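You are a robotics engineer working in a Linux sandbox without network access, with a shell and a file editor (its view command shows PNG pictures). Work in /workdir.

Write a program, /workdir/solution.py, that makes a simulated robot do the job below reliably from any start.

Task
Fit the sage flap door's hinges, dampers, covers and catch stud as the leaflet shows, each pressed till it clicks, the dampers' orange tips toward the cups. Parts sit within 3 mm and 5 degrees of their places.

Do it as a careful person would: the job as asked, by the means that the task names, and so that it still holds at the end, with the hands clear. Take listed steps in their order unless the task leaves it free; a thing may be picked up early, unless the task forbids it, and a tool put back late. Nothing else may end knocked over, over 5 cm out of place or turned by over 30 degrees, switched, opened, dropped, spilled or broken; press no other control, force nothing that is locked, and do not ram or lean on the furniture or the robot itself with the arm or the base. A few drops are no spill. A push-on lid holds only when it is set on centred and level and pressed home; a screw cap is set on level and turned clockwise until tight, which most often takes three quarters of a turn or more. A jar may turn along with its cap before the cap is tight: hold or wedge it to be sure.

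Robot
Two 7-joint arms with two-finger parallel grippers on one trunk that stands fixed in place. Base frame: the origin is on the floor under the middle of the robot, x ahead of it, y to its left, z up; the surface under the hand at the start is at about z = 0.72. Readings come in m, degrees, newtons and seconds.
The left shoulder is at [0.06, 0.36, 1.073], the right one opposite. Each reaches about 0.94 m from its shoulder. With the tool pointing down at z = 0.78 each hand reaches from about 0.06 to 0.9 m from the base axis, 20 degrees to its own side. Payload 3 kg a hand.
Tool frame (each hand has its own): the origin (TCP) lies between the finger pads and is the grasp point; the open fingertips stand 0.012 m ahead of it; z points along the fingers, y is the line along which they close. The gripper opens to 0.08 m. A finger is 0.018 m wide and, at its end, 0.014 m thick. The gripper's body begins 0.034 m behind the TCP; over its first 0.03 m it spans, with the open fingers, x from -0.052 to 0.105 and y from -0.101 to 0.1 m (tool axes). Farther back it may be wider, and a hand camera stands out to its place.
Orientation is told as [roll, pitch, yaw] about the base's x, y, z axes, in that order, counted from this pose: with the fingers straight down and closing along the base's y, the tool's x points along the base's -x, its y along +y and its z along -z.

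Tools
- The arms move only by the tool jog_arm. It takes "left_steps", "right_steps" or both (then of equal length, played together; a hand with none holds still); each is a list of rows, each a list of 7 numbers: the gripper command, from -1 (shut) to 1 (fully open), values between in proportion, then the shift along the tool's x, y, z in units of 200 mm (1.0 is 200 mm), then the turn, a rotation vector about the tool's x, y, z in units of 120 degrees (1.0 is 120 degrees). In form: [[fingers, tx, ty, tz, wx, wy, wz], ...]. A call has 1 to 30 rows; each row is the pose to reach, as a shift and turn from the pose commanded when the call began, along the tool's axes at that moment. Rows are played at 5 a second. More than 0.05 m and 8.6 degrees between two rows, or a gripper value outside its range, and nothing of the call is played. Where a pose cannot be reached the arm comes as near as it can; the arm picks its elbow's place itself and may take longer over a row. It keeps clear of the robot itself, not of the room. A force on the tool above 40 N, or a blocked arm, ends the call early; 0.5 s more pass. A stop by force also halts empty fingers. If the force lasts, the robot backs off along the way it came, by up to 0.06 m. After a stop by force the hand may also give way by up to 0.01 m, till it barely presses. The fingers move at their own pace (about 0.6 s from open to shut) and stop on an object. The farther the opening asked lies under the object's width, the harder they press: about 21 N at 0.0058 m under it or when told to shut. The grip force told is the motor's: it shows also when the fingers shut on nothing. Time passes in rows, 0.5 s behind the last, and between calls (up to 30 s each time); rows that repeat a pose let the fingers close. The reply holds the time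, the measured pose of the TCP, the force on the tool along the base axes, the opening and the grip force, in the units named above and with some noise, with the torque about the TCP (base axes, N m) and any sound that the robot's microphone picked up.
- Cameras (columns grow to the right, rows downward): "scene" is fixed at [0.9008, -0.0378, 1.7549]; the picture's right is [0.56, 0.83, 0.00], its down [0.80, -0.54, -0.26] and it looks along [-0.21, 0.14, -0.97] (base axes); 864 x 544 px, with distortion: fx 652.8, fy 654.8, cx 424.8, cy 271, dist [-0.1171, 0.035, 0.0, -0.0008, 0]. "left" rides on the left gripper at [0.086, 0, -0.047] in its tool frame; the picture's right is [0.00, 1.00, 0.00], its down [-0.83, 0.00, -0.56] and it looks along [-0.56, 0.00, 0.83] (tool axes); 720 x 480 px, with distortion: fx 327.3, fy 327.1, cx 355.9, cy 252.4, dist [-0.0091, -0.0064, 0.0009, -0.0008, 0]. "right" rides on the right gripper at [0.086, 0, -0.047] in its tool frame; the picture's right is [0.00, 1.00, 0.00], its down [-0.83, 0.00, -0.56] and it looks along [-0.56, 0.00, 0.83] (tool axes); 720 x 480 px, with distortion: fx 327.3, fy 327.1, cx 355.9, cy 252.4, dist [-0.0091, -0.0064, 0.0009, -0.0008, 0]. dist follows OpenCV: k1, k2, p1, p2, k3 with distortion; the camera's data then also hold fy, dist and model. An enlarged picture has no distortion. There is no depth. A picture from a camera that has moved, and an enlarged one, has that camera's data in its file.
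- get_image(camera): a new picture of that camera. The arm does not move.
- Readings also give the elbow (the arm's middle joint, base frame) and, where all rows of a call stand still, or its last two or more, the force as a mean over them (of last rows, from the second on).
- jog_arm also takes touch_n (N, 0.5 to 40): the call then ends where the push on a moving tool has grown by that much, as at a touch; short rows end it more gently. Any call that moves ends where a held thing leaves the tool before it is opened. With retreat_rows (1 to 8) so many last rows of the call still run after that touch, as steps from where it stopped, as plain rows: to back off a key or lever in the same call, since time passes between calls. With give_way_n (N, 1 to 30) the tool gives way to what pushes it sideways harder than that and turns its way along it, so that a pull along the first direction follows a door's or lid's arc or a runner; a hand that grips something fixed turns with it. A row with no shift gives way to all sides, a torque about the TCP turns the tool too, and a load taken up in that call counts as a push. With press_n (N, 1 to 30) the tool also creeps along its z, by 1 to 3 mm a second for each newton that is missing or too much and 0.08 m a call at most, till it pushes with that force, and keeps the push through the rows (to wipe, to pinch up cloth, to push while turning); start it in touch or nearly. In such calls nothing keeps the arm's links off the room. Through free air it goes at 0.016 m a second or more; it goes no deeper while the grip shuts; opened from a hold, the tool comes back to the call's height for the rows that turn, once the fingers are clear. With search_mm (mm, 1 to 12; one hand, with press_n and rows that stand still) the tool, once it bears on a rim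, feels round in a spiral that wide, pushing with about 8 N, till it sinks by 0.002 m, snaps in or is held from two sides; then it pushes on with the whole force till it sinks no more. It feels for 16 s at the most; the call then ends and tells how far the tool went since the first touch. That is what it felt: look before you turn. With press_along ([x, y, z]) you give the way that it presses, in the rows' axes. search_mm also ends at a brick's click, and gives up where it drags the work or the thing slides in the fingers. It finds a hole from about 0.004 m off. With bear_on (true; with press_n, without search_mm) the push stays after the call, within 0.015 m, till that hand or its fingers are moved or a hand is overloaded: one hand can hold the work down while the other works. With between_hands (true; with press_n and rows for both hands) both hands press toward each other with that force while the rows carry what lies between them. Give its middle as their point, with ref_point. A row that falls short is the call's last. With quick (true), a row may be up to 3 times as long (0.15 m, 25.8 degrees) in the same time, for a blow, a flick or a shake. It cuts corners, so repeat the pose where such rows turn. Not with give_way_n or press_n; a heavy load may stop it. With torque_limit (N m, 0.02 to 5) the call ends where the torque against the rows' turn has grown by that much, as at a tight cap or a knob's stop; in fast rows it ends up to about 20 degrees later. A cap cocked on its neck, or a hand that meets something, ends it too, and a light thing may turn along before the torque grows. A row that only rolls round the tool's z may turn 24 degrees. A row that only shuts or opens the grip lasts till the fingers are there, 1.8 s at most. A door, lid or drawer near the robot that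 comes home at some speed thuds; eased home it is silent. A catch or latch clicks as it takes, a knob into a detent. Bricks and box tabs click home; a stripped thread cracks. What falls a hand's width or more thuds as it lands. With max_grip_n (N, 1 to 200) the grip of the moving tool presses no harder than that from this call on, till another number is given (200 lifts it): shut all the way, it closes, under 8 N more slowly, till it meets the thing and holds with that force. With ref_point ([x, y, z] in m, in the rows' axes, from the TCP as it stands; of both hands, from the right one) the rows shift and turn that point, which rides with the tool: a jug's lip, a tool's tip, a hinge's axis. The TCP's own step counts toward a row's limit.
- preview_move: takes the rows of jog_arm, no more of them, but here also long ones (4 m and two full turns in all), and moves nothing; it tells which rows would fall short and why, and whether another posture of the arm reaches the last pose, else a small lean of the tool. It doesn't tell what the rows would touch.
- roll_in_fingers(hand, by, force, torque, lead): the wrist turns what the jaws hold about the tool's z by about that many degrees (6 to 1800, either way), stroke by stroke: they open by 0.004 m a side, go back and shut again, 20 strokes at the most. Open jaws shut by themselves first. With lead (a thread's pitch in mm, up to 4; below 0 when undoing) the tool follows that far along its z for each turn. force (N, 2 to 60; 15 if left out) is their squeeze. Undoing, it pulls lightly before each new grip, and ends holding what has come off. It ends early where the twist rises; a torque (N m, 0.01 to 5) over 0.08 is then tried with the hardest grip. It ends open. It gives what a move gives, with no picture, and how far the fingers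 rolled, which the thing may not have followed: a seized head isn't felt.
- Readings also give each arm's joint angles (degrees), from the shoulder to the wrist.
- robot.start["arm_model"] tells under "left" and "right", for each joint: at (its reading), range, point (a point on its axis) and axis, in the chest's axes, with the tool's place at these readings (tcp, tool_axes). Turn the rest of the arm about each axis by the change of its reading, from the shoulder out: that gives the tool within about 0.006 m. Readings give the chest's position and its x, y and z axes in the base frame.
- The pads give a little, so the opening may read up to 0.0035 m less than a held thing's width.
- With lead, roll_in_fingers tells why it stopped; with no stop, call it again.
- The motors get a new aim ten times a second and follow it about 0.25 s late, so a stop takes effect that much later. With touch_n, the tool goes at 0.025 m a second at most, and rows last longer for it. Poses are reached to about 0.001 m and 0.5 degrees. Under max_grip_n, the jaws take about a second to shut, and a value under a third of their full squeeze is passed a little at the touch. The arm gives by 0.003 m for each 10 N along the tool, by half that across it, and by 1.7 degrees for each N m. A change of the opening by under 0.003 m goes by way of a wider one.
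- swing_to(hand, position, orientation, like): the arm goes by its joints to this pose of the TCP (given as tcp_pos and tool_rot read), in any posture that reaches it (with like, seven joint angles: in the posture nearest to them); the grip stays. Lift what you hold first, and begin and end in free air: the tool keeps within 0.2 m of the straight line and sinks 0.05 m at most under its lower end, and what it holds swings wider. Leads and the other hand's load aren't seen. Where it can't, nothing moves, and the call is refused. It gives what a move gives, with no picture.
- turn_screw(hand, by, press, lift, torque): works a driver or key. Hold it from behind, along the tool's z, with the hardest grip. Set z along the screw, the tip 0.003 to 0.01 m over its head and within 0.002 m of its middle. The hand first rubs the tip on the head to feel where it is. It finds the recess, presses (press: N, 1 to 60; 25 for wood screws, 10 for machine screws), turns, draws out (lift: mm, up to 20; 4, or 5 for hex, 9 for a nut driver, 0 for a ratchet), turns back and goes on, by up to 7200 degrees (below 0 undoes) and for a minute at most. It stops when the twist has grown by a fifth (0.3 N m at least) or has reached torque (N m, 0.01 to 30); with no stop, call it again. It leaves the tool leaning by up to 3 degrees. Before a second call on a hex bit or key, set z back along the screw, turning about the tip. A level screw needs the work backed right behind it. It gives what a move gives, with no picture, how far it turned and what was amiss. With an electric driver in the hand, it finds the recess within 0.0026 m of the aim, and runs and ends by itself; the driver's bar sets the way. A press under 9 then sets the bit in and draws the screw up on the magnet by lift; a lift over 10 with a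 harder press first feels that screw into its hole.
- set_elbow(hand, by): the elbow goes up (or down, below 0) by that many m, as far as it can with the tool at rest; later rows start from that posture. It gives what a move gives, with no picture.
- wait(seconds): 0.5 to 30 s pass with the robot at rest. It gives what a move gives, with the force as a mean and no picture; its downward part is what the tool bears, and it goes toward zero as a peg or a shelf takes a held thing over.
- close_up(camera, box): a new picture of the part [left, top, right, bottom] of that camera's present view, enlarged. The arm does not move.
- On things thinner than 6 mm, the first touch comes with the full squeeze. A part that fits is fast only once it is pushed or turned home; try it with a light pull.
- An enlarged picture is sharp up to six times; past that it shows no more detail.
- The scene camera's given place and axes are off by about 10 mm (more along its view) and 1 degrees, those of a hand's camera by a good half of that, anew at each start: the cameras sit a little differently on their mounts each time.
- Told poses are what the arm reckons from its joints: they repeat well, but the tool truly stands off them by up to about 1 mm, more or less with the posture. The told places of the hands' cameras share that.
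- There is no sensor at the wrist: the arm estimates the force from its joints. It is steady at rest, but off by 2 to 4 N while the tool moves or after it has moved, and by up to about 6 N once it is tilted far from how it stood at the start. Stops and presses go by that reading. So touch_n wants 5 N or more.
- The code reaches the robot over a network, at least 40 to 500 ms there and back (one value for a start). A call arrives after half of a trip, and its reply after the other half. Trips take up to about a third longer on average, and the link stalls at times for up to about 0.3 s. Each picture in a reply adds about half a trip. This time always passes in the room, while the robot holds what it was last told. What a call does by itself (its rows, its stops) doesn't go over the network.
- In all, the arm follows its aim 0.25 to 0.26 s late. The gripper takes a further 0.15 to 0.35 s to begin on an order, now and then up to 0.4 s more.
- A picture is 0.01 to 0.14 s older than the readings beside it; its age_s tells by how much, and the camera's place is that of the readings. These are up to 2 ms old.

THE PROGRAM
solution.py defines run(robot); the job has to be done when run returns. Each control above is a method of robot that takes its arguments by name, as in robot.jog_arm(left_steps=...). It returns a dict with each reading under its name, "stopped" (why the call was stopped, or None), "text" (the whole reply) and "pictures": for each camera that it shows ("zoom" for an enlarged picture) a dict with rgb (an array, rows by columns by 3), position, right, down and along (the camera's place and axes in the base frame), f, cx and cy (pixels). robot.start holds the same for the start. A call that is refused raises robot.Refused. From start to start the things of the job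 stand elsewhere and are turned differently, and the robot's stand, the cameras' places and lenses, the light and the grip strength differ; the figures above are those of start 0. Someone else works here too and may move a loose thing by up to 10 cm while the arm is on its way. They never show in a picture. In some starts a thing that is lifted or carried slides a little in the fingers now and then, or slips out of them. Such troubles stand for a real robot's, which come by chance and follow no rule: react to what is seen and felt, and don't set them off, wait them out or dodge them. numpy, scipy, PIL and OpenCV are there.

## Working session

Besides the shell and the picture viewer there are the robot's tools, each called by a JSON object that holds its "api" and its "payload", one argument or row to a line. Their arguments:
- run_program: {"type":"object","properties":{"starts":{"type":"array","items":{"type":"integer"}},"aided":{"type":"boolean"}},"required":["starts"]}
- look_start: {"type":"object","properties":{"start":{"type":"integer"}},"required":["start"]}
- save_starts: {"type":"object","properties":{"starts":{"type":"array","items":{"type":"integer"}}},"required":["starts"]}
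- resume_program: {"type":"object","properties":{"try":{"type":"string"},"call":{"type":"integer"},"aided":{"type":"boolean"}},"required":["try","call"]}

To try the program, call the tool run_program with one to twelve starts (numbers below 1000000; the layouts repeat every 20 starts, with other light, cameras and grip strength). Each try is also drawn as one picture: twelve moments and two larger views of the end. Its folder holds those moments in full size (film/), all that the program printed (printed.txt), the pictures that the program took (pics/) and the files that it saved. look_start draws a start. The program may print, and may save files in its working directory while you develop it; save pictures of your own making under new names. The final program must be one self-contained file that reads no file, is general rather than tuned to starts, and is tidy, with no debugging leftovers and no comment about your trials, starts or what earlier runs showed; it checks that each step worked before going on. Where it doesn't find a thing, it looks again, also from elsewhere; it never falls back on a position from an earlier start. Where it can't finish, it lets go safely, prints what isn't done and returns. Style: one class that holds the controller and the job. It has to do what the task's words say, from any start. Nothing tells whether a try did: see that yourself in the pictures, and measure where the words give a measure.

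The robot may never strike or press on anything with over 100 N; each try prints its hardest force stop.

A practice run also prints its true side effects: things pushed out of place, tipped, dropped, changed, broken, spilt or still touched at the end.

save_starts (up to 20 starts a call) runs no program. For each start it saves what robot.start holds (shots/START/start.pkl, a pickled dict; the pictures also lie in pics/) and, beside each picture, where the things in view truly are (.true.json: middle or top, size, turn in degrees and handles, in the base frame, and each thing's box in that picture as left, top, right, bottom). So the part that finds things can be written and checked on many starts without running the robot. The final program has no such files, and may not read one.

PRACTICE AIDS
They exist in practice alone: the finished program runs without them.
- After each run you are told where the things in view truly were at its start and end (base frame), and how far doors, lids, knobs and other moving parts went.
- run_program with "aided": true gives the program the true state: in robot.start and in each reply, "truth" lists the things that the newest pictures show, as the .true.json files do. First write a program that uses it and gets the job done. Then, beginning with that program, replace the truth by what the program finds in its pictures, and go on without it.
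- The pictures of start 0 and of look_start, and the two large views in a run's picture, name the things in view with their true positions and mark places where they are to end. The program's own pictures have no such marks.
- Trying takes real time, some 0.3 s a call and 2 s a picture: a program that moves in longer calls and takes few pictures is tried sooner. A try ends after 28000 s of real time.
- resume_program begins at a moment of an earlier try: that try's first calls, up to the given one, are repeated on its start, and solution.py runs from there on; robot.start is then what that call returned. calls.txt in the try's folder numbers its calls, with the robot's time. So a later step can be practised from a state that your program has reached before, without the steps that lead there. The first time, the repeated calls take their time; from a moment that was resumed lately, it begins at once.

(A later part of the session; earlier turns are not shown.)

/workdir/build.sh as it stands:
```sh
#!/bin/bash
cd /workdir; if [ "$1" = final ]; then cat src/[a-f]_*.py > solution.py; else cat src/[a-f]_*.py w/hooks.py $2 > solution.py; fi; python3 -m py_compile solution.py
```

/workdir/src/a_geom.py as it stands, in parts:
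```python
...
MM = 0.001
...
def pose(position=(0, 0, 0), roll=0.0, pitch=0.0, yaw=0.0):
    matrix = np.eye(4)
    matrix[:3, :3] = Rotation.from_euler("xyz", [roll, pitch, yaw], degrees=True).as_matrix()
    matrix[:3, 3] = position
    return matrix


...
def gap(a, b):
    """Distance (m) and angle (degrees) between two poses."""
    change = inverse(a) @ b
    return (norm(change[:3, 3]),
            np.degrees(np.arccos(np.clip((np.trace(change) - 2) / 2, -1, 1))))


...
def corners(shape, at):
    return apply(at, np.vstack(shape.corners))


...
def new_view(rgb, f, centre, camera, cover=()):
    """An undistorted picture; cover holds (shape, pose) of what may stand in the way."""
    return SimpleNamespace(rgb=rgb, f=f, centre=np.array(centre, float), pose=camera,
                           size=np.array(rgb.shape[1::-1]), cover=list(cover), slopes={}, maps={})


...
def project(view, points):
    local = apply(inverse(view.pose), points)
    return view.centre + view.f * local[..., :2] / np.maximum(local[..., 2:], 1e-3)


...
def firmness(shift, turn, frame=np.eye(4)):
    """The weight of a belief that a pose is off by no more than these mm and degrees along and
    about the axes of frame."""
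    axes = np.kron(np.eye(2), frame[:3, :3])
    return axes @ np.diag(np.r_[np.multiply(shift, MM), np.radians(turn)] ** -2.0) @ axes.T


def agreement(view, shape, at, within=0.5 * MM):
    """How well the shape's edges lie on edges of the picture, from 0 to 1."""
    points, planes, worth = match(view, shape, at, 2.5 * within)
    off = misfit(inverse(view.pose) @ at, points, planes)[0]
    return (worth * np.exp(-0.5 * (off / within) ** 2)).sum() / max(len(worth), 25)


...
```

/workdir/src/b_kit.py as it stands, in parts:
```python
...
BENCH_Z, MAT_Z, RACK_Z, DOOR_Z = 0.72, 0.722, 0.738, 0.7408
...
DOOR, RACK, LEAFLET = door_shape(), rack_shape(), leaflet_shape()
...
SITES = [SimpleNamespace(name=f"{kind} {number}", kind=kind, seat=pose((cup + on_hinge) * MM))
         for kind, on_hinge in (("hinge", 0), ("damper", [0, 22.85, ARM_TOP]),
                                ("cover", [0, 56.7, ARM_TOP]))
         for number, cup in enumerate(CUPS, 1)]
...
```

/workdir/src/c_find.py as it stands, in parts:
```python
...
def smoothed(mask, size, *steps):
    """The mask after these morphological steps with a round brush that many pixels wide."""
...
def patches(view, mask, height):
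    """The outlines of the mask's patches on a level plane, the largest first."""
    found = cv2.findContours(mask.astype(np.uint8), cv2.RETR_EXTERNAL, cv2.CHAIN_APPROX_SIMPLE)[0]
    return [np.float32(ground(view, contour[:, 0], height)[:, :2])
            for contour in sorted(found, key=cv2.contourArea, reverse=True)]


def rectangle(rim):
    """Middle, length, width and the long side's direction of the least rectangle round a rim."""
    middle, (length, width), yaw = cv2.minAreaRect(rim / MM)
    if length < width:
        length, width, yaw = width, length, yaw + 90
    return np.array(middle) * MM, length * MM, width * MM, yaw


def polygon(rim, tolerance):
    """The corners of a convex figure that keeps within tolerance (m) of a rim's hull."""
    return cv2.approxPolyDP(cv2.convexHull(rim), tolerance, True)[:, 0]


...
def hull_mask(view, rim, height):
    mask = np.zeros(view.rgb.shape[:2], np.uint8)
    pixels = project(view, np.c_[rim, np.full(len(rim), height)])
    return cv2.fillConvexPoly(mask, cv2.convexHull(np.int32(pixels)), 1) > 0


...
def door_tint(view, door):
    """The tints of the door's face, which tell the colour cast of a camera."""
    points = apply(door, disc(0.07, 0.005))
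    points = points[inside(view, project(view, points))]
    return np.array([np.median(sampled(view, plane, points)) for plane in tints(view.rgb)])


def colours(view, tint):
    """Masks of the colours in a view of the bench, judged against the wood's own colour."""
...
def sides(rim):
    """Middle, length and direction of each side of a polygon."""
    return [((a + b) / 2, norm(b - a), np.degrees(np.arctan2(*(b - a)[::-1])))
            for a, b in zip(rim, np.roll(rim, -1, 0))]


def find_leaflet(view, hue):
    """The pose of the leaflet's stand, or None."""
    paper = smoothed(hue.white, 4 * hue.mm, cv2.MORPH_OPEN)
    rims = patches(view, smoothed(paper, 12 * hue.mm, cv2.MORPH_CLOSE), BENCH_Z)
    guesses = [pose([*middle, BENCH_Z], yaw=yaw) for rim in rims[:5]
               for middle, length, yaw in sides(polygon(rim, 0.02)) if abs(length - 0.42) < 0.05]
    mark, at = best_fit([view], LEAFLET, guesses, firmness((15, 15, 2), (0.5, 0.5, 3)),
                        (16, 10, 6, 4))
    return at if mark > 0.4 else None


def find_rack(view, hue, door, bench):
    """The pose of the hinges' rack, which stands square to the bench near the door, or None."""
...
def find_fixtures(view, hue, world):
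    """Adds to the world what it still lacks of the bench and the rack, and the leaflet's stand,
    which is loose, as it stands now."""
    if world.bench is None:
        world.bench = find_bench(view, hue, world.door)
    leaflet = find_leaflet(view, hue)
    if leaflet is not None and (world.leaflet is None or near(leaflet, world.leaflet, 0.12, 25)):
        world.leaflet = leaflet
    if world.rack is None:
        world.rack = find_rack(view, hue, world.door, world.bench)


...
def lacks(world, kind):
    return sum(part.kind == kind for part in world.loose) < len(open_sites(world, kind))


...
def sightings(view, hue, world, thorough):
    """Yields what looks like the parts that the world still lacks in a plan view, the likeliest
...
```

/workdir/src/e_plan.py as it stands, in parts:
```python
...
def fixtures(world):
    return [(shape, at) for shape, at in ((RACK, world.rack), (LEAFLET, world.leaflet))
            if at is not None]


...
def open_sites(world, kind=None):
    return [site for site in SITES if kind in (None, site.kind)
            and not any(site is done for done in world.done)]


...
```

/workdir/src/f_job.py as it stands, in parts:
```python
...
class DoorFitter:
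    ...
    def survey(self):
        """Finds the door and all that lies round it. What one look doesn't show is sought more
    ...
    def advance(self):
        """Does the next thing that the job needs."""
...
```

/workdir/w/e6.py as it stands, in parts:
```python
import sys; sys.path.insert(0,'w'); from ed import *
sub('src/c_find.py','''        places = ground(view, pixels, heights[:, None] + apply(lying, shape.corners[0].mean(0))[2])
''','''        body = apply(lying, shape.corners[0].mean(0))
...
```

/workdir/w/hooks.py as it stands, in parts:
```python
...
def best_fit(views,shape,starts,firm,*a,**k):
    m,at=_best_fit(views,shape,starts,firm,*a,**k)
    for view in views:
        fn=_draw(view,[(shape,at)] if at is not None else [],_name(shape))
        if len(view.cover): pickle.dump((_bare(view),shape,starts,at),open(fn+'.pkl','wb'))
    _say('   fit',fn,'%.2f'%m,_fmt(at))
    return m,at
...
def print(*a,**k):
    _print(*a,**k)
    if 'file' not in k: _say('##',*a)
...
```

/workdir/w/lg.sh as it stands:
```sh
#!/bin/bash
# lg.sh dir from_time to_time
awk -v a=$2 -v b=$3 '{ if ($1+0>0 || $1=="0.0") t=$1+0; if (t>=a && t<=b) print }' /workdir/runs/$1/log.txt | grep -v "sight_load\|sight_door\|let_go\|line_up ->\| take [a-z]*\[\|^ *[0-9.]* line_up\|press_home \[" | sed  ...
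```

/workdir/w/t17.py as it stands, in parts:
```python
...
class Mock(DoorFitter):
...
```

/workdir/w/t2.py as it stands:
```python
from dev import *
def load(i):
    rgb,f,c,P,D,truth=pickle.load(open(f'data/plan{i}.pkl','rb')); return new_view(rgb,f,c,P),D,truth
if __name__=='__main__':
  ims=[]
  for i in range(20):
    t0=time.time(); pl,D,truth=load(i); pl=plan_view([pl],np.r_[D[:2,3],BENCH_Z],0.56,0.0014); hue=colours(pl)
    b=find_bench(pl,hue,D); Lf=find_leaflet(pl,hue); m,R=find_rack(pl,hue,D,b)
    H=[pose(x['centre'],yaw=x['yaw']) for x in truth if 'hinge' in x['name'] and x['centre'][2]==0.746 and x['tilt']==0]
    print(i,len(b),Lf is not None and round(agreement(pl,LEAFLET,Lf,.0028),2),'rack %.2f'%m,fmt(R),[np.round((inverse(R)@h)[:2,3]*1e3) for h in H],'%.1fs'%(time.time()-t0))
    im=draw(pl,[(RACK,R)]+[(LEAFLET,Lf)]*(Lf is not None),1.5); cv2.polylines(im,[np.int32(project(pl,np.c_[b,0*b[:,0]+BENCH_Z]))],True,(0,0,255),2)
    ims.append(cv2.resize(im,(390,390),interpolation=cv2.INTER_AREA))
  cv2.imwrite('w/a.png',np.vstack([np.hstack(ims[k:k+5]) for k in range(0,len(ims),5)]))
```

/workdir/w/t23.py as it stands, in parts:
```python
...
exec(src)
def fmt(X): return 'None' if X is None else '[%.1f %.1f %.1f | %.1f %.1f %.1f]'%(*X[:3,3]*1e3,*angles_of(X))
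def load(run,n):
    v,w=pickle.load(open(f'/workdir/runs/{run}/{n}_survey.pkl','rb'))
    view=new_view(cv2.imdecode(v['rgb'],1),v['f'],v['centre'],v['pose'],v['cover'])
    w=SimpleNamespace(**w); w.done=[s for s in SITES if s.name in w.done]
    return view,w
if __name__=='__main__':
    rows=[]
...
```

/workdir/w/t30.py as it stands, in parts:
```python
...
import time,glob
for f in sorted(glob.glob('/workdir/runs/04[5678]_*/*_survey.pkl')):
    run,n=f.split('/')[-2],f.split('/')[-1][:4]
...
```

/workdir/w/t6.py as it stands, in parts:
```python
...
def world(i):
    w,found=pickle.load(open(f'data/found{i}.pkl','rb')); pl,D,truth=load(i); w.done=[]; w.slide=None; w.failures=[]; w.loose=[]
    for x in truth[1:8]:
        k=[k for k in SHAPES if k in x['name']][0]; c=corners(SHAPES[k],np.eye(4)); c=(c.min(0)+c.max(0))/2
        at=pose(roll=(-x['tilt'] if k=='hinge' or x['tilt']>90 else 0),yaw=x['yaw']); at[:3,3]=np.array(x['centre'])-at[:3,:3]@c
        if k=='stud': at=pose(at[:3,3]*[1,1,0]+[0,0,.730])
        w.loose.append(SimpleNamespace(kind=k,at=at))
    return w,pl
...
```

View /workdir/w/a.png

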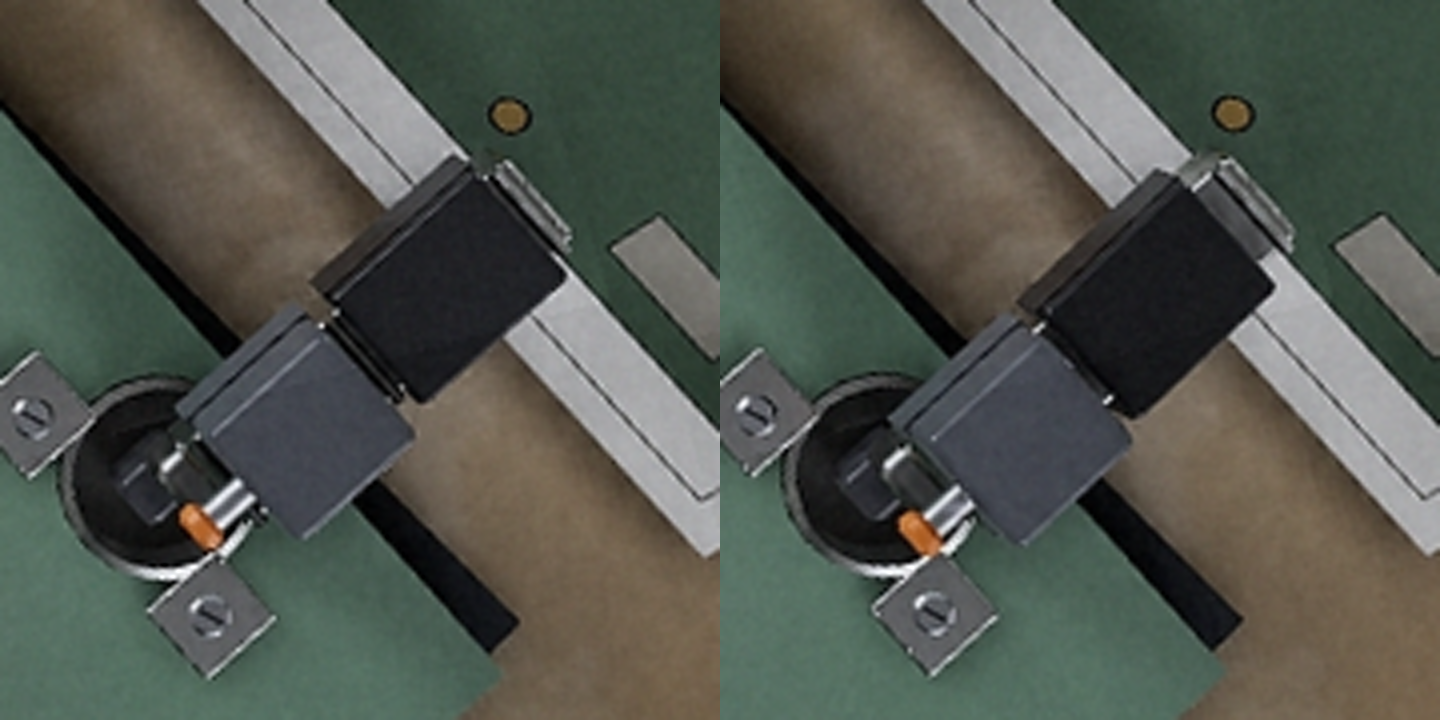

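```bash
cd /workdir; export OMP_NUM_THREADS=1 OPENBLAS_NUM_THREADS=1; ./build.sh final; cp -r src old/src_1320; awk 'length>100{print FILENAME": "FNR}' solution.py; python3 -m pyflakes solution.py 2>&1 | head; python3 -c "import ast;ast.parse(open('solution.py').read())"; grep -nE "open\(|pickle|imwrite|truth|traceback|print\(" solution.py; wc -l solution.py; head -40 solution.py; timeout 400 python3 w/t11.py start0 start6 2>&1 | tail -6
```

```text
python3.13: No module named pyflakes
2272:                print(f"Setback: {trouble}.")
2281:        print(f"Not done: {left}." if left else "All parts are fitted.")
2285 solution.py
"""Fits the hinges, dampers, covers and catch stud of the flap door.

Things are found by laying the edges of their shapes on the pictures: roughly with the scene
camera, then closely with the camera of the hand that works on them.
"""
import contextlib
import functools
import itertools
from types import SimpleNamespace

import cv2
import numpy as np
from numpy.linalg import norm
from scipy.spatial import KDTree
from scipy.spatial.transform import Rotation

MM = 0.001
UP = np.array([0.0, 0.0, 1.0])


# ---------------------------------------------------------------- poses (4 x 4 matrices)

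def pose(position=(0, 0, 0), roll=0.0, pitch=0.0, yaw=0.0):
    matrix = np.eye(4)
    matrix[:3, :3] = Rotation.from_euler("xyz", [roll, pitch, yaw], degrees=True).as_matrix()
    matrix[:3, 3] = position
    return matrix


def twist(vector):
    """The pose given by a shift (m) and a rotation vector (rad)."""
    matrix = np.eye(4)
    matrix[:3, :3] = cv2.Rodrigues(np.asarray(vector[3:], float))[0]
    matrix[:3, 3] = vector[:3]
    return matrix


def untwist(matrix):
    return np.r_[matrix[:3, 3], Rotation.from_matrix(matrix[:3, :3]).as_rotvec()]

start0   m45 18s aside-cR3 slide51 hL1 hR1 dL1 dR1 cL1 cR2 aside-sL4 aside-sL4 aside-sR1 sL1 48s
start6   m52 20s hL1 hR5 dR1 dR1 cR0 cR1 aside-sR2 sR1 40s
```

{"api": "run_program", "payload": {
  "starts": [300,301,302,303,304,305,306,307]
}}

```text
start 300: the program ran to its end; ended at 804 s after 400 calls; force stops 0; side effects: none; picture: runs/050_start300/film.png
truly, at the start (base frame, m): sage flap door middle [0.725, 0.0, 0.731], turned -41.0 degrees; press-in hinge middle [0.464, 0.117, 0.746], turned -45.0 degrees; soft-close damper middle [0.555, -0.079, 0.731], turned -133.0 degrees; arm cover middle [0.451, -0.039, 0.727], turned -19.0 degrees; press-in hinge middle [0.556, 0.209, 0.746], turned -45.0 degrees; soft-close damper middle [0.584, -0.149, 0.731], turned -127.0 degrees; arm cover middle [0.76, -0.252, 0.727], turned -15.0 degrees; catch stud middle [0.347, 0.055, 0.73], turned -108.0 degrees
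truly, at the end (base frame, m): sage flap door middle [0.69, -0.031, 0.731], turned -68.0 degrees; press-in hinge middle [0.738, 0.113, 0.749], turned -68.0 degrees; soft-close damper middle [0.725, 0.108, 0.768], turned -68.0 degrees; arm cover middle [0.762, 0.123, 0.762], turned -68.0 degrees; press-in hinge middle [0.825, -0.1, 0.749], turned -68.0 degrees; soft-close damper middle [0.813, -0.105, 0.768], turned -68.0 degrees; arm cover middle [0.85, -0.09, 0.762], turned 112.0 degrees; catch stud middle [0.632, -0.055, 0.741], turned -116.0 degrees
Setback: the damper isn't where it was seen.
All parts are fitted.

start 301: the program ran to its end; ended at 633 s after 303 calls; force stops 0; side effects: none; picture: runs/050_start301/film.png
truly, at the start (base frame, m): sage flap door middle [0.51, -0.116, 0.731], turned -91.0 degrees; press-in hinge middle [0.411, 0.155, 0.746], turned -90.0 degrees; soft-close damper middle [0.293, -0.156, 0.731], turned -7.0 degrees; arm cover middle [0.331, -0.318, 0.727], turned -61.0 degrees; press-in hinge middle [0.541, 0.155, 0.746], turned -90.0 degrees; soft-close damper middle [0.306, 0.033, 0.731], turned 85.0 degrees; arm cover middle [0.373, 0.07, 0.729], turned 32.0 degrees; catch stud middle [0.25, 0.064, 0.73], turned 59.0 degrees; surge cartridge middle [0.535, -0.495, 0.732], turned -90.0 degrees; yellow socket breaker middle [0.664, -0.505, 0.761], turned -90.0 degrees; flap door leaflet middle [0.785, -0.034, 0.794], turned -88.0 degrees; black leakage switch middle [0.775, -0.44, 0.761], turned -90.0 degrees; green light breaker middle [0.664, -0.555, 0.761], turned -90.0 degrees; green earth bar middle [0.523, -0.58, 0.731], turned -90.0 degrees; surge protector base middle [0.775, -0.5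, 0.749], turned -90.0 degrees; purple hob breaker middle [0.664, -0.605, 0.761], turned -90.0 degrees
truly, at the end (base frame, m): sage flap door middle [0.51, -0.116, 0.731], turned -91.0 degrees; press-in hinge middle [0.61, -0.002, 0.749], turned -90.0 degrees; soft-close damper middle [0.594, -0.232, 0.768], turned -90.0 degrees; arm cover middle [0.637, -0.002, 0.762], turned -92.0 degrees; press-in hinge middle [0.608, -0.232, 0.749], turned -91.0 degrees; soft-close damper middle [0.597, -0.001, 0.768], turned -91.0 degrees; arm cover middle [0.634, -0.232, 0.762], turned 89.0 degrees; catch stud middle [0.448, -0.115, 0.741], turned 59.0 degrees; blue neutral bar middle [0.523, -0.68, 0.731], turned -90.0 degrees; green earth bar middle [0.523, -0.58, 0.731], turned -90.0 degrees
All parts are fitted.

start 302: the program ran to its end; ended at 455 s after 176 calls; force stops 0; side effects: none; picture: runs/050_start302/film.png
truly, at the start (base frame, m): sage flap door middle [0.702, -0.058, 0.731], turned -43.0 degrees; press-in hinge middle [0.383, -0.032, 0.733], turned 50.0 degrees; soft-close damper middle [0.678, -0.306, 0.731], turned 38.0 degrees; arm cover middle [0.553, -0.161, 0.727], turned -14.0 degrees; press-in hinge middle [0.52, 0.174, 0.746], turned -45.0 degrees; soft-close damper middle [0.753, -0.294, 0.731], turned -149.0 degrees; arm cover middle [0.48, -0.019, 0.729], turned 137.0 degrees; catch stud middle [0.54, -0.075, 0.73], turned -161.0 degrees; flap door leaflet middle [0.823, 0.238, 0.794], turned -41.0 degrees
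truly, at the end (base frame, m): sage flap door middle [0.702, -0.058, 0.731], turned -43.0 degrees; press-in hinge middle [0.383, -0.032, 0.733], turned 50.0 degrees; soft-close damper middle [0.678, -0.306, 0.731], turned 38.0 degrees; arm cover middle [0.553, -0.161, 0.727], turned -14.0 degrees; press-in hinge middle [0.52, 0.174, 0.746], turned -45.0 degrees; soft-close damper middle [0.753, -0.294, 0.731], turned -149.0 degrees; arm cover middle [0.48, -0.019, 0.729], turned 137.0 degrees; catch stud middle [0.54, -0.075, 0.73], turned -161.0 degrees
Setback: the door can't be brought within reach.
Setback: the door can't be brought within reach.
Setback: the door can't be brought within reach.
Setback: the door can't be brought within reach.
Setback: the door can't be brought within reach.
Setback: the door can't be brought within reach.
Setback: the door can't be brought within reach.
Not done: hinge 1, hinge 2, damper 1, damper 2, cover 1, cover 2, stud.

start 303: the program ran to its end; ended at 685 s after 321 calls; force stops 0; side effects: none; picture: runs/050_start303/film.png
truly, at the start (base frame, m): sage flap door middle [0.634, -0.02, 0.731], turned -37.0 degrees; press-in hinge middle [0.393, 0.117, 0.746], turned -45.0 degrees; soft-close damper middle [0.287, 0.048, 0.731], turned -165.0 degrees; arm cover middle [0.484, -0.123, 0.727], turned 47.0 degrees; press-in hinge middle [0.485, 0.209, 0.746], turned -45.0 degrees; soft-close damper middle [0.434, -0.076, 0.731], turned -2.0 degrees; arm cover middle [0.618, -0.243, 0.727], turned 67.0 degrees; catch stud middle [0.522, -0.159, 0.73], turned 15.0 degrees; flap door leaflet middle [0.867, 0.235, 0.794], turned -42.0 degrees; surge cartridge middle [0.94, -0.255, 0.732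], turned -45.0 degrees
truly, at the end (base frame, m): sage flap door middle [0.634, -0.02, 0.731], turned -37.0 degrees; press-in hinge middle [0.602, 0.129, 0.749], turned -37.0 degrees; soft-close damper middle [0.777, -0.021, 0.768], turned -37.0 degrees; arm cover middle [0.618, 0.15, 0.762], turned -37.0 degrees; press-in hinge middle [0.785, -0.01, 0.749], turned -37.0 degrees; soft-close damper middle [0.593, 0.118, 0.768], turned -37.0 degrees; arm cover middle [0.801, 0.011, 0.762], turned 143.0 degrees; catch stud middle [0.596, -0.069, 0.741], turned 8.0 degrees
All parts are fitted.

start 304: the program ran to its end; ended at 810 s after 346 calls; force stops 0; side effects: none; picture: runs/050_start304/film.png
truly, at the start (base frame, m): sage flap door middle [0.621, 0.02, 0.731], turned -42.0 degrees; press-in hinge middle [0.313, 0.065, 0.738], turned 4.0 degrees; soft-close damper middle [0.457, -0.031, 0.731], turned 175.0 degrees; arm cover middle [0.419, -0.071, 0.727], turned -116.0 degrees; press-in hinge middle [0.45, 0.244, 0.746], turned -45.0 degrees; soft-close damper middle [0.541, -0.124, 0.731], turned 6.0 degrees; arm cover middle [0.585, -0.208, 0.727], turned -2.0 degrees; catch stud middle [0.473, -0.092, 0.73], turned 7.0 degrees; flap door leaflet middle [0.815, 0.252, 0.794], turned -48.0 degrees
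truly, at the end (base frame, m): sage flap door middle [0.621, 0.019, 0.731], turned -42.0 degrees; press-in hinge middle [0.772, 0.016, 0.749], turned -42.0 degrees; soft-close damper middle [0.593, 0.16, 0.768], turned -42.0 degrees; arm cover middle [0.62, 0.19, 0.762], turned -42.0 degrees; press-in hinge middle [0.602, 0.17, 0.749], turned -42.0 degrees; soft-close damper middle [0.763, 0.006, 0.768], turned -42.0 degrees; arm cover middle [0.79, 0.035, 0.762], turned -43.0 degrees; catch stud middle [0.579, -0.026, 0.741], turned -5.0 degrees
Setback: the damper slipped out of the fingers.
All parts are fitted.

start 305: the program ran to its end; ended at 889 s after 394 calls; force stops 1, the hardest at 40 N; side effects: none; picture: runs/050_start305/film.png
truly, at the start (base frame, m): sage flap door middle [0.775, -0.061, 0.731], turned -53.0 degrees; press-in hinge middle [0.545, -0.078, 0.733], turned 48.0 degrees; soft-close damper middle [0.355, 0.059, 0.731], turned 71.0 degrees; arm cover middle [0.431, -0.006, 0.727], turned -149.0 degrees; press-in hinge middle [0.607, 0.162, 0.735], turned 5.0 degrees; soft-close damper middle [0.507, 0.003, 0.731], turned 150.0 degrees; arm cover middle [0.587, -0.181, 0.727], turned 44.0 degrees; catch stud middle [0.426, 0.237, 0.73], turned 158.0 degrees; flap door leaflet middle [0.938, 0.216, 0.794], turned -53.0 degrees
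truly, at the end (base frame, m): sage flap door middle [0.709, -0.091, 0.731], turned -75.0 degrees; press-in hinge middle [0.834, -0.177, 0.749], turned -75.0 degrees; soft-close damper middle [0.821, -0.18, 0.768], turned -75.0 degrees; arm cover middle [0.801, 0.053, 0.762], turned -75.0 degrees; press-in hinge middle [0.775, 0.046, 0.749], turned -75.0 degrees; soft-close damper middle [0.762, 0.042, 0.768], turned -75.0 degrees; arm cover middle [0.86, -0.17, 0.762], turned 105.0 degrees; catch stud middle [0.649, -0.107, 0.741], turned 50.0 degrees
Setback: the hinge slipped out of the fingers.
All parts are fitted.

start 306: the program ran to its end; ended at 624 s after 326 calls; force stops 0; side effects: none; picture: runs/050_start306/film.png
truly, at the start (base frame, m): sage flap door middle [0.667, -0.066, 0.731], turned 146.0 degrees; press-in hinge middle [0.438, 0.2, 0.738], turned -122.0 degrees; soft-close damper middle [0.425, -0.079, 0.731], turned 93.0 degrees; arm cover middle [0.424, 0.02, 0.727], turned 174.0 degrees; press-in hinge middle [0.512, 0.29, 0.733], turned 70.0 degrees; soft-close damper middle [0.52, -0.182, 0.731], turned 25.0 degrees; arm cover middle [0.578, -0.23, 0.727], turned -29.0 degrees; catch stud middle [0.266, 0.037, 0.73], turned -80.0 degrees; flap door leaflet middle [0.877, 0.205, 0.794], turned -35.0 degrees
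truly, at the end (base frame, m): sage flap door middle [0.667, -0.066, 0.731], turned 146.0 degrees; press-in hinge middle [0.517, -0.085, 0.749], turned 146.0 degrees; soft-close damper middle [0.524, -0.073, 0.768], turned 146.0 degrees; arm cover middle [0.502, -0.106, 0.762], turned 146.0 degrees; press-in hinge middle [0.707, -0.213, 0.749], turned 146.0 degrees; soft-close damper middle [0.715, -0.202, 0.768], turned 146.0 degrees; arm cover middle [0.693, -0.235, 0.762], turned -33.0 degrees; catch stud middle [0.702, -0.015, 0.741], turned -93.0 degrees
All parts are fitted.

start 307: the program ran to its end; ended at 1087 s after 494 calls; force stops 0; side effects: none; picture: runs/050_start307/film.png
truly, at the start (base frame, m): sage flap door middle [0.695, 0.046, 0.731], turned -46.0 degrees; press-in hinge middle [0.464, 0.188, 0.746], turned -45.0 degrees; soft-close damper middle [0.434, 0.262, 0.731], turned -99.0 degrees; arm cover middle [0.568, -0.003, 0.727], turned 48.0 degrees; press-in hinge middle [0.556, 0.28, 0.746], turned -45.0 degrees; soft-close damper middle [0.591, -0.063, 0.731], turned -3.0 degrees; arm cover middle [0.686, -0.198, 0.727], turned -175.0 degrees; catch stud middle [0.522, 0.023, 0.73], turned -81.0 degrees
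truly, at the end (base frame, m): sage flap door middle [0.665, 0.03, 0.731], turned -73.0 degrees; press-in hinge middle [0.726, 0.17, 0.749], turned -73.0 degrees; soft-close damper middle [0.781, -0.054, 0.768], turned -73.0 degrees; arm cover middle [0.819, -0.042, 0.762], turned -72.0 degrees; press-in hinge middle [0.794, -0.05, 0.749], turned -73.0 degrees; soft-close damper middle [0.713, 0.166, 0.768], turned -73.0 degrees; arm cover middle [0.751, 0.178, 0.762], turned 108.0 degrees; catch stud middle [0.606, 0.012, 0.741], turned -93.0 degrees
Setback: no grasp of the cover holds up.
All parts are fitted.
```

View /workdir/runs/050_start302/film.png

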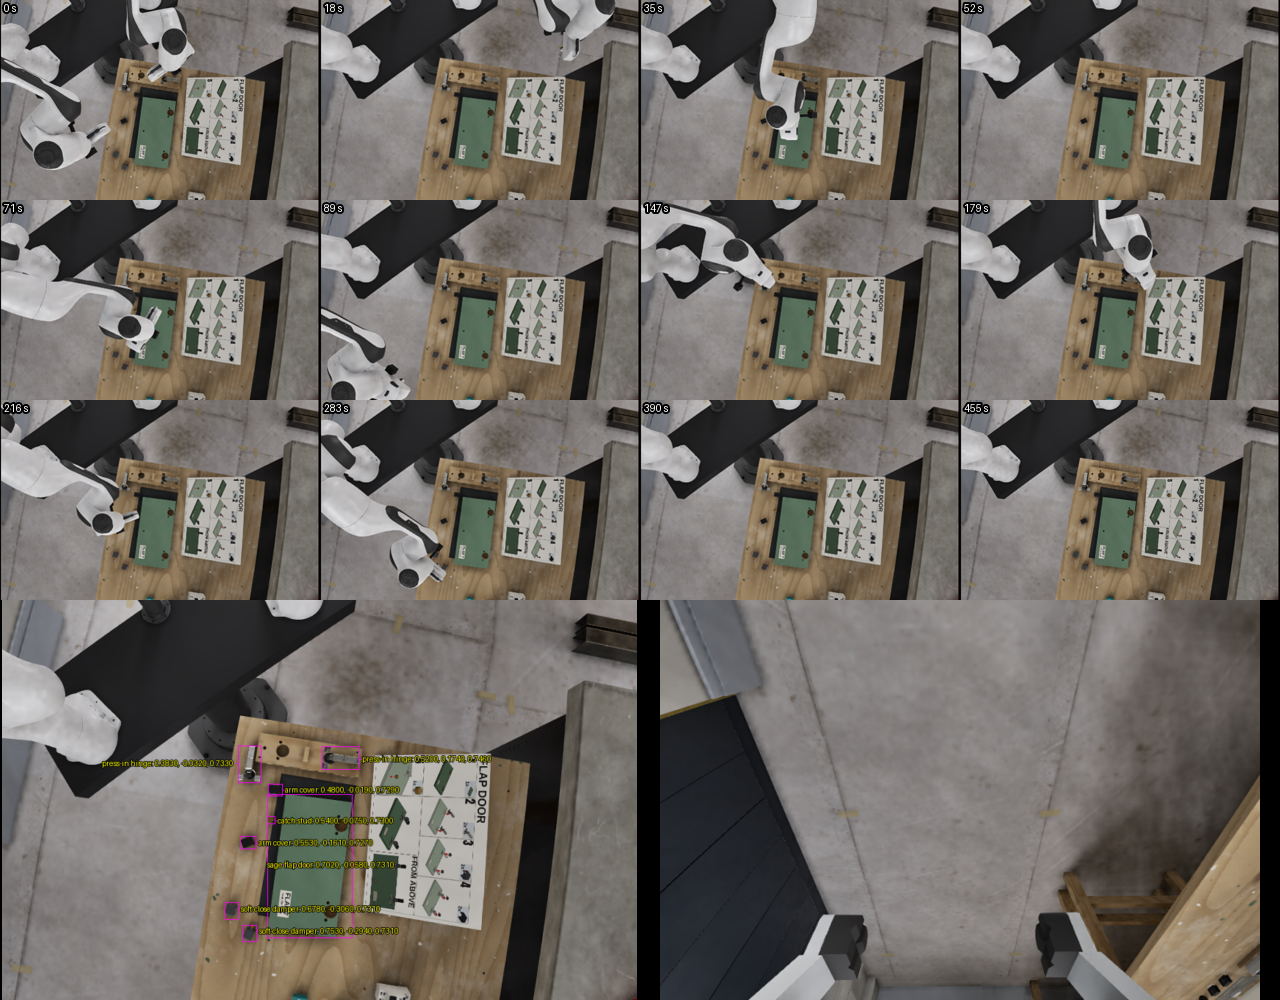

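```bash
cd /workdir; ./build.sh; ls runs/050_start302/pics | wc -l; awk '{print $4}' runs/050_start302/calls.txt | uniq -c | tr '\n' ' '
```

```text
180
      2 jog_arm       1 swing_to       2 jog_arm       1 swing_to       1 close_up       1 set_elbow       3 jog_arm       1 close_up       1 set_elbow       1 jog_arm       1 close_up       1 set_elbow       1 jog_arm       1 close_up       1 set_elbow       1 jog_arm       1 close_up       4 jog_arm       2 swing_to       1 close_up       1 set_elbow       3 jog_arm       1 close_up       1 set_elbow       1 jog_arm       1 close_up       1 set_elbow       1 jog_arm       1 close_up       1 set_elbow       1 jog_arm       1 close_up       4 jog_arm       2 swing_to       9 close_up       1 set_elbow       4 jog_arm       1 close_up       1 set_elbow       1 jog_arm       1 close_up       3 jog_arm       1 swing_to       1 set_elbow       3 jog_arm       1 close_up       1 set_elbow       1 jog_arm       1 close_up       3 jog_arm       2 swing_to       1 set_elbow       3 jog_arm       1 close_up       1 set_elbow       1 jog_arm       1 close_up       1 set_elbow       1 jog_arm       1 close_up       1 set_elbow       1 jog_arm       1 close_up       1 set_elbow       2 jog_arm       1 close_up       1 set_elbow       1 jog_arm       1 close_up       1 set_elbow       1 jog_arm       1 close_up       1 set_elbow       1 jog_arm       1 close_up       1 set_elbow       1 jog_arm       1 close_up       1 set_elbow       1 jog_arm       1 close_up       5 jog_arm       1 swing_to      54 close_up 
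```

{"api": "run_program", "payload": {
  "starts": [302]
}}

```text
start 302: the program ran to its end; ended at 486 s after 183 calls; force stops 0; side effects: none; picture: runs/051_start302/film.png
truly, at the start (base frame, m): sage flap door middle [0.702, -0.058, 0.731], turned -43.0 degrees; press-in hinge middle [0.383, -0.032, 0.733], turned 50.0 degrees; soft-close damper middle [0.678, -0.306, 0.731], turned 38.0 degrees; arm cover middle [0.553, -0.161, 0.727], turned -14.0 degrees; press-in hinge middle [0.52, 0.174, 0.746], turned -45.0 degrees; soft-close damper middle [0.753, -0.294, 0.731], turned -149.0 degrees; arm cover middle [0.48, -0.019, 0.729], turned 137.0 degrees; catch stud middle [0.54, -0.075, 0.73], turned -161.0 degrees; flap door leaflet middle [0.823, 0.238, 0.794], turned -41.0 degrees
truly, at the end (base frame, m): sage flap door middle [0.702, -0.058, 0.731], turned -43.0 degrees; press-in hinge middle [0.354, -0.015, 0.733], turned 51.0 degrees; soft-close damper middle [0.678, -0.306, 0.731], turned 38.0 degrees; arm cover middle [0.553, -0.161, 0.727], turned -14.0 degrees; press-in hinge middle [0.52, 0.174, 0.746], turned -45.0 degrees; soft-close damper middle [0.753, -0.294, 0.731], turned -149.0 degrees; arm cover middle [0.48, -0.019, 0.729], turned 137.0 degrees; catch stud middle [0.54, -0.075, 0.73], turned -161.0 degrees
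Setback: the door can't be brought within reach.
Setback: the door can't be brought within reach.
Setback: the door can't be brought within reach.
Setback: the door can't be brought within reach.
Setback: the door can't be brought within reach.
Setback: the door can't be brought within reach.
Setback: the door can't be brought within reach.
Not done: hinge 1, hinge 2, damper 1, damper 2, cover 1, cover 2, stud.
clicks 0 real 706s cpu 447s
```

```bash
cd /workdir/w; export OMP_NUM_THREADS=1 OPENBLAS_NUM_THREADS=1; ls ../runs/051_start302/*survey.pkl; w=1; ./lg.sh 051_start302 0 500 170 2>/dev/null | grep -E "parts|corr" | head -4; cat > t32.py <<'E'
from t23 import *
import glob
f=sorted(glob.glob('/workdir/runs/051_start302/*survey.pkl'))[0]
v,w=load('051_start302',f.split('/')[-1][:4])
print(fmt(w.door),fmt(w.rack),fmt(w.leaflet),w.bench)
hue=colours(v,door_tint(v,w.door))
if not w.clutter:
    for p in sightings(v,hue,w,False):
        p.approached=p.set_aside=False
        if lacks(w,p.kind): w.loose.append(p); print(p.kind,fmt(p.at),p.mark)
im=v.rgb[:,:,::-1].copy()
pl=lambda rim,z,c: cv2.polylines(im,[np.int32(project(v,np.c_[rim,[z]*len(rim)]))],True,c,2)
for rim in w.clutter: pl(rim,BENCH_Z,(0,0,255)); print([np.round(x,3) for x in rectangle(rim)])
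pl(w.bench,BENCH_Z,(255,0,0))
for s,at in fixtures(w): pl(cv2.convexHull(np.float32(corners(s,at)[:,:2]))[:,0],at[2,3],(0,255,0))
cv2.imwrite('a.png',cv2.resize(im,None,fx=.6,fy=.6,interpolation=cv2.INTER_AREA))
w.done=[]; pickle.dump(w,open('/workdir/data/w302.pkl','wb'))
E
python3 t32.py; cd ..; w/lg.sh 051_start302 0 500 170 | grep -E "parts|corr" | head -4
```

```text
../runs/051_start302/o032_survey.pkl
../runs/051_start302/o035_survey.pkl
../runs/051_start302/o038_survey.pkl
../runs/051_start302/o041_survey.pkl
../runs/051_start302/o044_survey.pkl
../runs/051_start302/o047_survey.pkl
../runs/051_start302/o050_survey.pkl
 81.2 corr scene[2.3 -0.4 7.9 | -0.8 -0.3 0.6] left[1.7 -0.9 2.8 | 0.1 -0.3 -0.3] right[2.0 -6.3 -14.0 | 0.8 0.6 0.5] door [702.2 -58.0 741.0 | -0.0 0.0 -43.1]
 284.7 parts o032_survey 78s door [702.3 -58.1 740.8 | 0.0 0.0 -43.2] clutter 3 loose 7
 325.8 parts o035_survey 25s door [702.4 -58.1 740.8 | 0.0 0.0 -43.2] clutter 3 loose 7
 325.8 parts o038_survey 24s door [702.4 -58.1 740.8 | 0.0 0.0 -43.2] clutter 3 loose 7
[702.3 -58.1 740.8 | 0.0 0.0 -43.2] [460.5 113.6 738.1 | -0.0 0.0 -45.0] None [[ 0.913566    0.50195795]
 [ 0.80296594  0.50195795]
 [ 0.64756596  0.41935793]
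 [ 0.26116598  0.03435793]
 [ 0.26536596  0.00635793]
 [ 0.82816595 -0.5522421 ]
 [ 0.84076595 -0.5452421 ]
 [ 1.2607659   0.03295793]
 [ 1.2607659   0.19955793]
 [ 0.96676594  0.49495792]]
hinge [499.6 152.8 738.3 | 0.8 1.2 -44.9] 0.5310653416738332
hinge [408.3 -51.2 737.0 | -17.4 -1.1 50.0] 0.39655243636331405
stud [540.8 -74.8 730.0 | -0.9 0.7 0.1] 0.6308873663181762
cover [553.7 -159.9 731.5 | 1.0 -0.4 -14.3] 0.6188322103912359
cover [481.0 -19.0 731.7 | -1.0 -1.5 135.5] 0.5295393169191117
damper [755.7 -298.2 729.7 | -0.2 0.2 -149.1] 0.5268803103348677
damper [674.3 -300.7 729.5 | -0.2 0.3 37.5] 0.5206207609418724
[array([0.836, 0.246]), np.float64(0.479), np.float64(0.333), np.float64(139.081)]
[array([ 1.118, -0.082]), np.float64(0.096), np.float64(0.049), np.float64(45.0)]
[array([ 0.979, -0.293]), np.float64(0.04), np.float64(0.025), np.float64(45.0)]
 81.2 corr scene[2.3 -0.4 7.9 | -0.8 -0.3 0.6] left[1.7 -0.9 2.8 | 0.1 -0.3 -0.3] right[2.0 -6.3 -14.0 | 0.8 0.6 0.5] door [702.2 -58.0 741.0 | -0.0 0.0 -43.1]
 284.7 parts o032_survey 78s door [702.3 -58.1 740.8 | 0.0 0.0 -43.2] clutter 3 loose 7
 325.8 parts o035_survey 25s door [702.4 -58.1 740.8 | 0.0 0.0 -43.2] clutter 3 loose 7
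 325.8 parts o038_survey 24s door [702.4 -58.1 740.8 | 0.0 0.0 -43.2] clutter 3 loose 7
```

View /workdir/w/a.png

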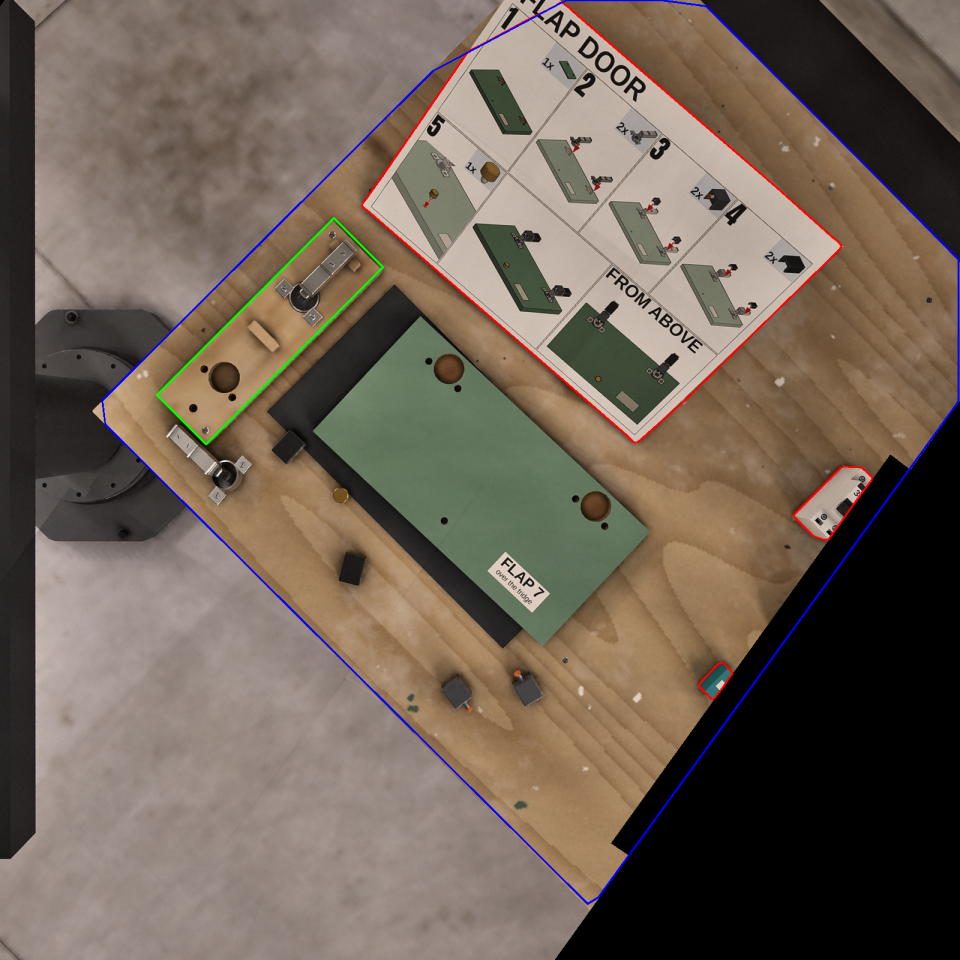

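```bash
cd /workdir/w; export OMP_NUM_THREADS=1 OPENBLAS_NUM_THREADS=1; cat > t33.py <<'E'
from t23 import *
import time,glob,os
from multiprocessing import Pool
cv2.setNumThreads(1)
def fl(view,hue,mask):
    paper = smoothed(hue.white & mask, 4 * hue.mm, cv2.MORPH_OPEN)
    rims = patches(view, smoothed(paper, 12 * hue.mm, cv2.MORPH_CLOSE), BENCH_Z)
    guesses = [pose([*middle, BENCH_Z], yaw=yaw) for rim in rims[:5]
               for middle, length, yaw in sides(polygon(rim, 0.02)) if abs(length - 0.42) < 0.05]
    mark, at = best_fit([view], LEAFLET, guesses, firmness((15, 15, 2), (0.5, 0.5, 3)),(16, 10, 6, 4))
    return mark,at,len(guesses)
def one(d):
    fs=sorted(glob.glob(d+'/*_survey.pkl'))
    if not fs: return None
    run,n=d.split('/')[-1],fs[0].split('/')[-1][:4]
    try: v,w=load(run,n)
    except Exception as e: return None
    s=0.5; c=new_view(cv2.resize(v.rgb,None,fx=s,fy=s,interpolation=cv2.INTER_AREA),v.f*s,v.centre*s-0.25,v.pose,v.cover)
    hue=colours(c,door_tint(v,w.door))
    a=fl(c,hue,True); b=fl(c,hue,hull_mask(c,w.bench,BENCH_Z))
    return run,w.leaflet is not None,a,b
if __name__=='__main__':
    R=[r for r in Pool(2).map(one,sorted(glob.glob('/workdir/runs/0[345]*'))) if r]
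    print(len(R), 'old marks',np.percentile([r[2][0] for r in R],[0,2,10,50]),'new',np.percentile([r[3][0] for r in R],[0,2,10,50]))
    for run,had,a,b in R:
        g=gap(a[1],b[1]) if a[2] and b[2] else (9,9)
        if not had or min(a[0],b[0])<0.5 or g[0]>0.003: print(run,had,'%.2f %d | %.2f %d'%(a[0],a[2],b[0],b[2]),'%.1f %.1f'%(g[0]*1e3,g[1]))
E
time python3 t33.py; grep -n "LEAFLET\|def leaflet" -A3 ../src/b_kit.py | head -40
```

```text
66 old marks [0.35753322 0.73392024 0.76033468 0.7920733 ] new [0.73252771 0.738582   0.76130657 0.7920733 ]
051_start302 False 0.36 2 | 0.78 2 574.4 49.0
50:def leaflet_shape():
51-    """The slanted stand; its origin is the middle of its low edge, on the bench."""
52-    shape = new_shape(6.0)
53-    wedge = [(0, 0), (306, 0), (265, 147), (0, 3)]
--
102:DOOR, RACK, LEAFLET = door_shape(), rack_shape(), leaflet_shape()
103-SHAPES = {"hinge": hinge_shape(), "damper": damper_shape(),
104-          "cover": clip_shape(33, 4, 10.85, 1.4), "stud": stud_shape()}
105-
real	0m7.678s
user	0m12.643s
sys	0m1.653s
```

```bash
cd /workdir; export OMP_NUM_THREADS=1 OPENBLAS_NUM_THREADS=1; python3 - <<'E'
import sys; sys.path.insert(0,'w'); from ed import *
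sub('src/c_find.py','''def find_leaflet(view, hue):
    """The pose of the leaflet's stand, or None."""
    paper = smoothed(hue.white, 4 * hue.mm, cv2.MORPH_OPEN)
''','''def find_leaflet(view, hue, bench):
    """The pose of the leaflet's stand on the bench, or None."""
    paper = smoothed(hue.white & hull_mask(view, bench, BENCH_Z), 4 * hue.mm, cv2.MORPH_OPEN)
''')
sub('src/c_find.py','leaflet = find_leaflet(view, hue)','leaflet = find_leaflet(view, hue, world.bench)')
E
cd w; cat > t34.py <<'E'
from t17 import *
import glob
def load(run,n):
    v,w=pickle.load(open(f'/workdir/runs/{run}/{n}_survey.pkl','rb'))
    view=new_view(cv2.imdecode(v['rgb'],1),v['f'],v['centre'],v['pose'],v['cover'])
    w=SimpleNamespace(**w); w.done=[s for s in SITES if s.name in w.done]
    return view,w
def coarse(v):
    s=0.5; return new_view(cv2.resize(v.rgb,None,fx=s,fy=s,interpolation=cv2.INTER_AREA),v.f*s,v.centre*s-0.25,v.pose,v.cover)
def rk(d):
    fs=sorted(glob.glob(d+'/*_survey.pkl'))
    if not fs: return None
    try: v,w=load(d.split('/')[-1],fs[0].split('/')[-1][:4])
    except Exception: return None
    c=coarse(v); hue=colours(c,door_tint(v,w.door)); at=find_rack(c,hue,w.door,w.bench)
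    return d.split('/')[-1],w.rack is not None,0 if at is None else agreement(c,RACK,at,MM),None if at is None else (round(at[0,3],3),round(at[1,3],3))
if __name__=='__main__':
    v,w=load('051_start302','o032'); c=coarse(v); find_fixtures(c,colours(c,door_tint(v,w.door)),w); print(fmt(w.leaflet)); w.clutter=[]
    for p in sightings(v,colours(v,door_tint(v,w.door)),w,False):
        p.approached=p.set_aside=False
        if lacks(w,p.kind): w.loose.append(p)
    f=Mock(w,np.random.default_rng(0))
    for _ in range(25):
        if open_sites(w): f.advance()
    print(*f.o,flush=True)
    R=[r for r in Pool(2).map(rk,sorted(glob.glob('/workdir/runs/0[345]*'))) if r]
    print(len(R),sum(r[1] for r in R),[(r[0],round(r[2],2)) for r in sorted(R,key=lambda r:r[2])[:5]],np.median([r[2] for r in R]))
E
time timeout 300 python3 t34.py
```

```text
[724.1 122.5 721.3][  0.2   0.1 -40.9]
slide32 h h d d c c s
66 66 [('031_start201', np.float64(0.28)), ('036_start200', np.float64(0.31)), ('036_start219', np.float64(0.31)), ('039_start220', np.float64(0.31)), ('043_start258', np.float64(0.32))] 0.38725488474796477
real	0m34.425s
user	0m51.393s
sys	0m2.704s
```

```bash
cd /workdir/w; export OMP_NUM_THREADS=1 OPENBLAS_NUM_THREADS=1; cat > t35.py <<'E'
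from t23 import *
import glob
from multiprocessing import Pool
cv2.setNumThreads(1)
_bf=best_fit; last=[]
def best_fit(views,shape,guesses,*a):
    r=_bf(views,shape,guesses,*a)
    others=[_bf(views,shape,[g],*a) for g in guesses]
    last[:]=[r[0],max([0]+[m for m,at in others if gap(at,r[1])[0]>0.02])]; return r
def coarse(v):
    s=0.5; return new_view(cv2.resize(v.rgb,None,fx=s,fy=s,interpolation=cv2.INTER_AREA),v.f*s,v.centre*s-0.25,v.pose,v.cover)
def rk(d):
    fs=sorted(glob.glob(d+'/*_survey.pkl'))
    if not fs: return None
    try: v,w=load(d.split('/')[-1],fs[0].split('/')[-1][:4])
    except Exception: return None
    c=coarse(v); hue=colours(c,door_tint(v,w.door)); at=find_rack(c,hue,w.door,w.bench)
    return d.split('/')[-1],*[round(float(x),2) for x in last]
R=[r for r in Pool(2).map(rk,sorted(glob.glob('/workdir/runs/0[345]*'))) if r]
print(sorted(R,key=lambda r:r[1])[:6],np.median([r[1] for r in R]),max(r[2] for r in R))
E
timeout 200 python3 t35.py; cd ..; ./build.sh final; awk 'length>100{print FILENAME": "FNR}' solution.py; cp -r src old/src_1400; cp solution.py old/solution_1400.py
```

```text
Traceback (most recent call last):
  File "/workdir/w/t35.py", line 20, in <module>
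    print(sorted(R,key=lambda r:r[1])[:6],np.median([r[1] for r in R]),max(r[2] for r in R))
          ~~~~~~^^^^^^^^^^^^^^^^^^^^^
  File "/workdir/w/t35.py", line 20, in <lambda>
    print(sorted(R,key=lambda r:r[1])[:6],np.median([r[1] for r in R]),max(r[2] for r in R))
                                ~^^^
IndexError: tuple index out of range
```

```bash
cd /workdir/w; export OMP_NUM_THREADS=1 OPENBLAS_NUM_THREADS=1; sed -i 's/^def coarse(v):/import t23; t23.best_fit=best_fit\ndef coarse(v):/' t35.py; timeout 200 python3 t35.py
```

```text
[('031_start201', 0.34, 0.32), ('036_start200', 0.38, 0.35), ('036_start219', 0.38, 0.26), ('039_start220', 0.38, 0.32), ('045_start255', 0.38, 0.28), ('030_start192', 0.39, 0.35)] 0.445 0.41
```

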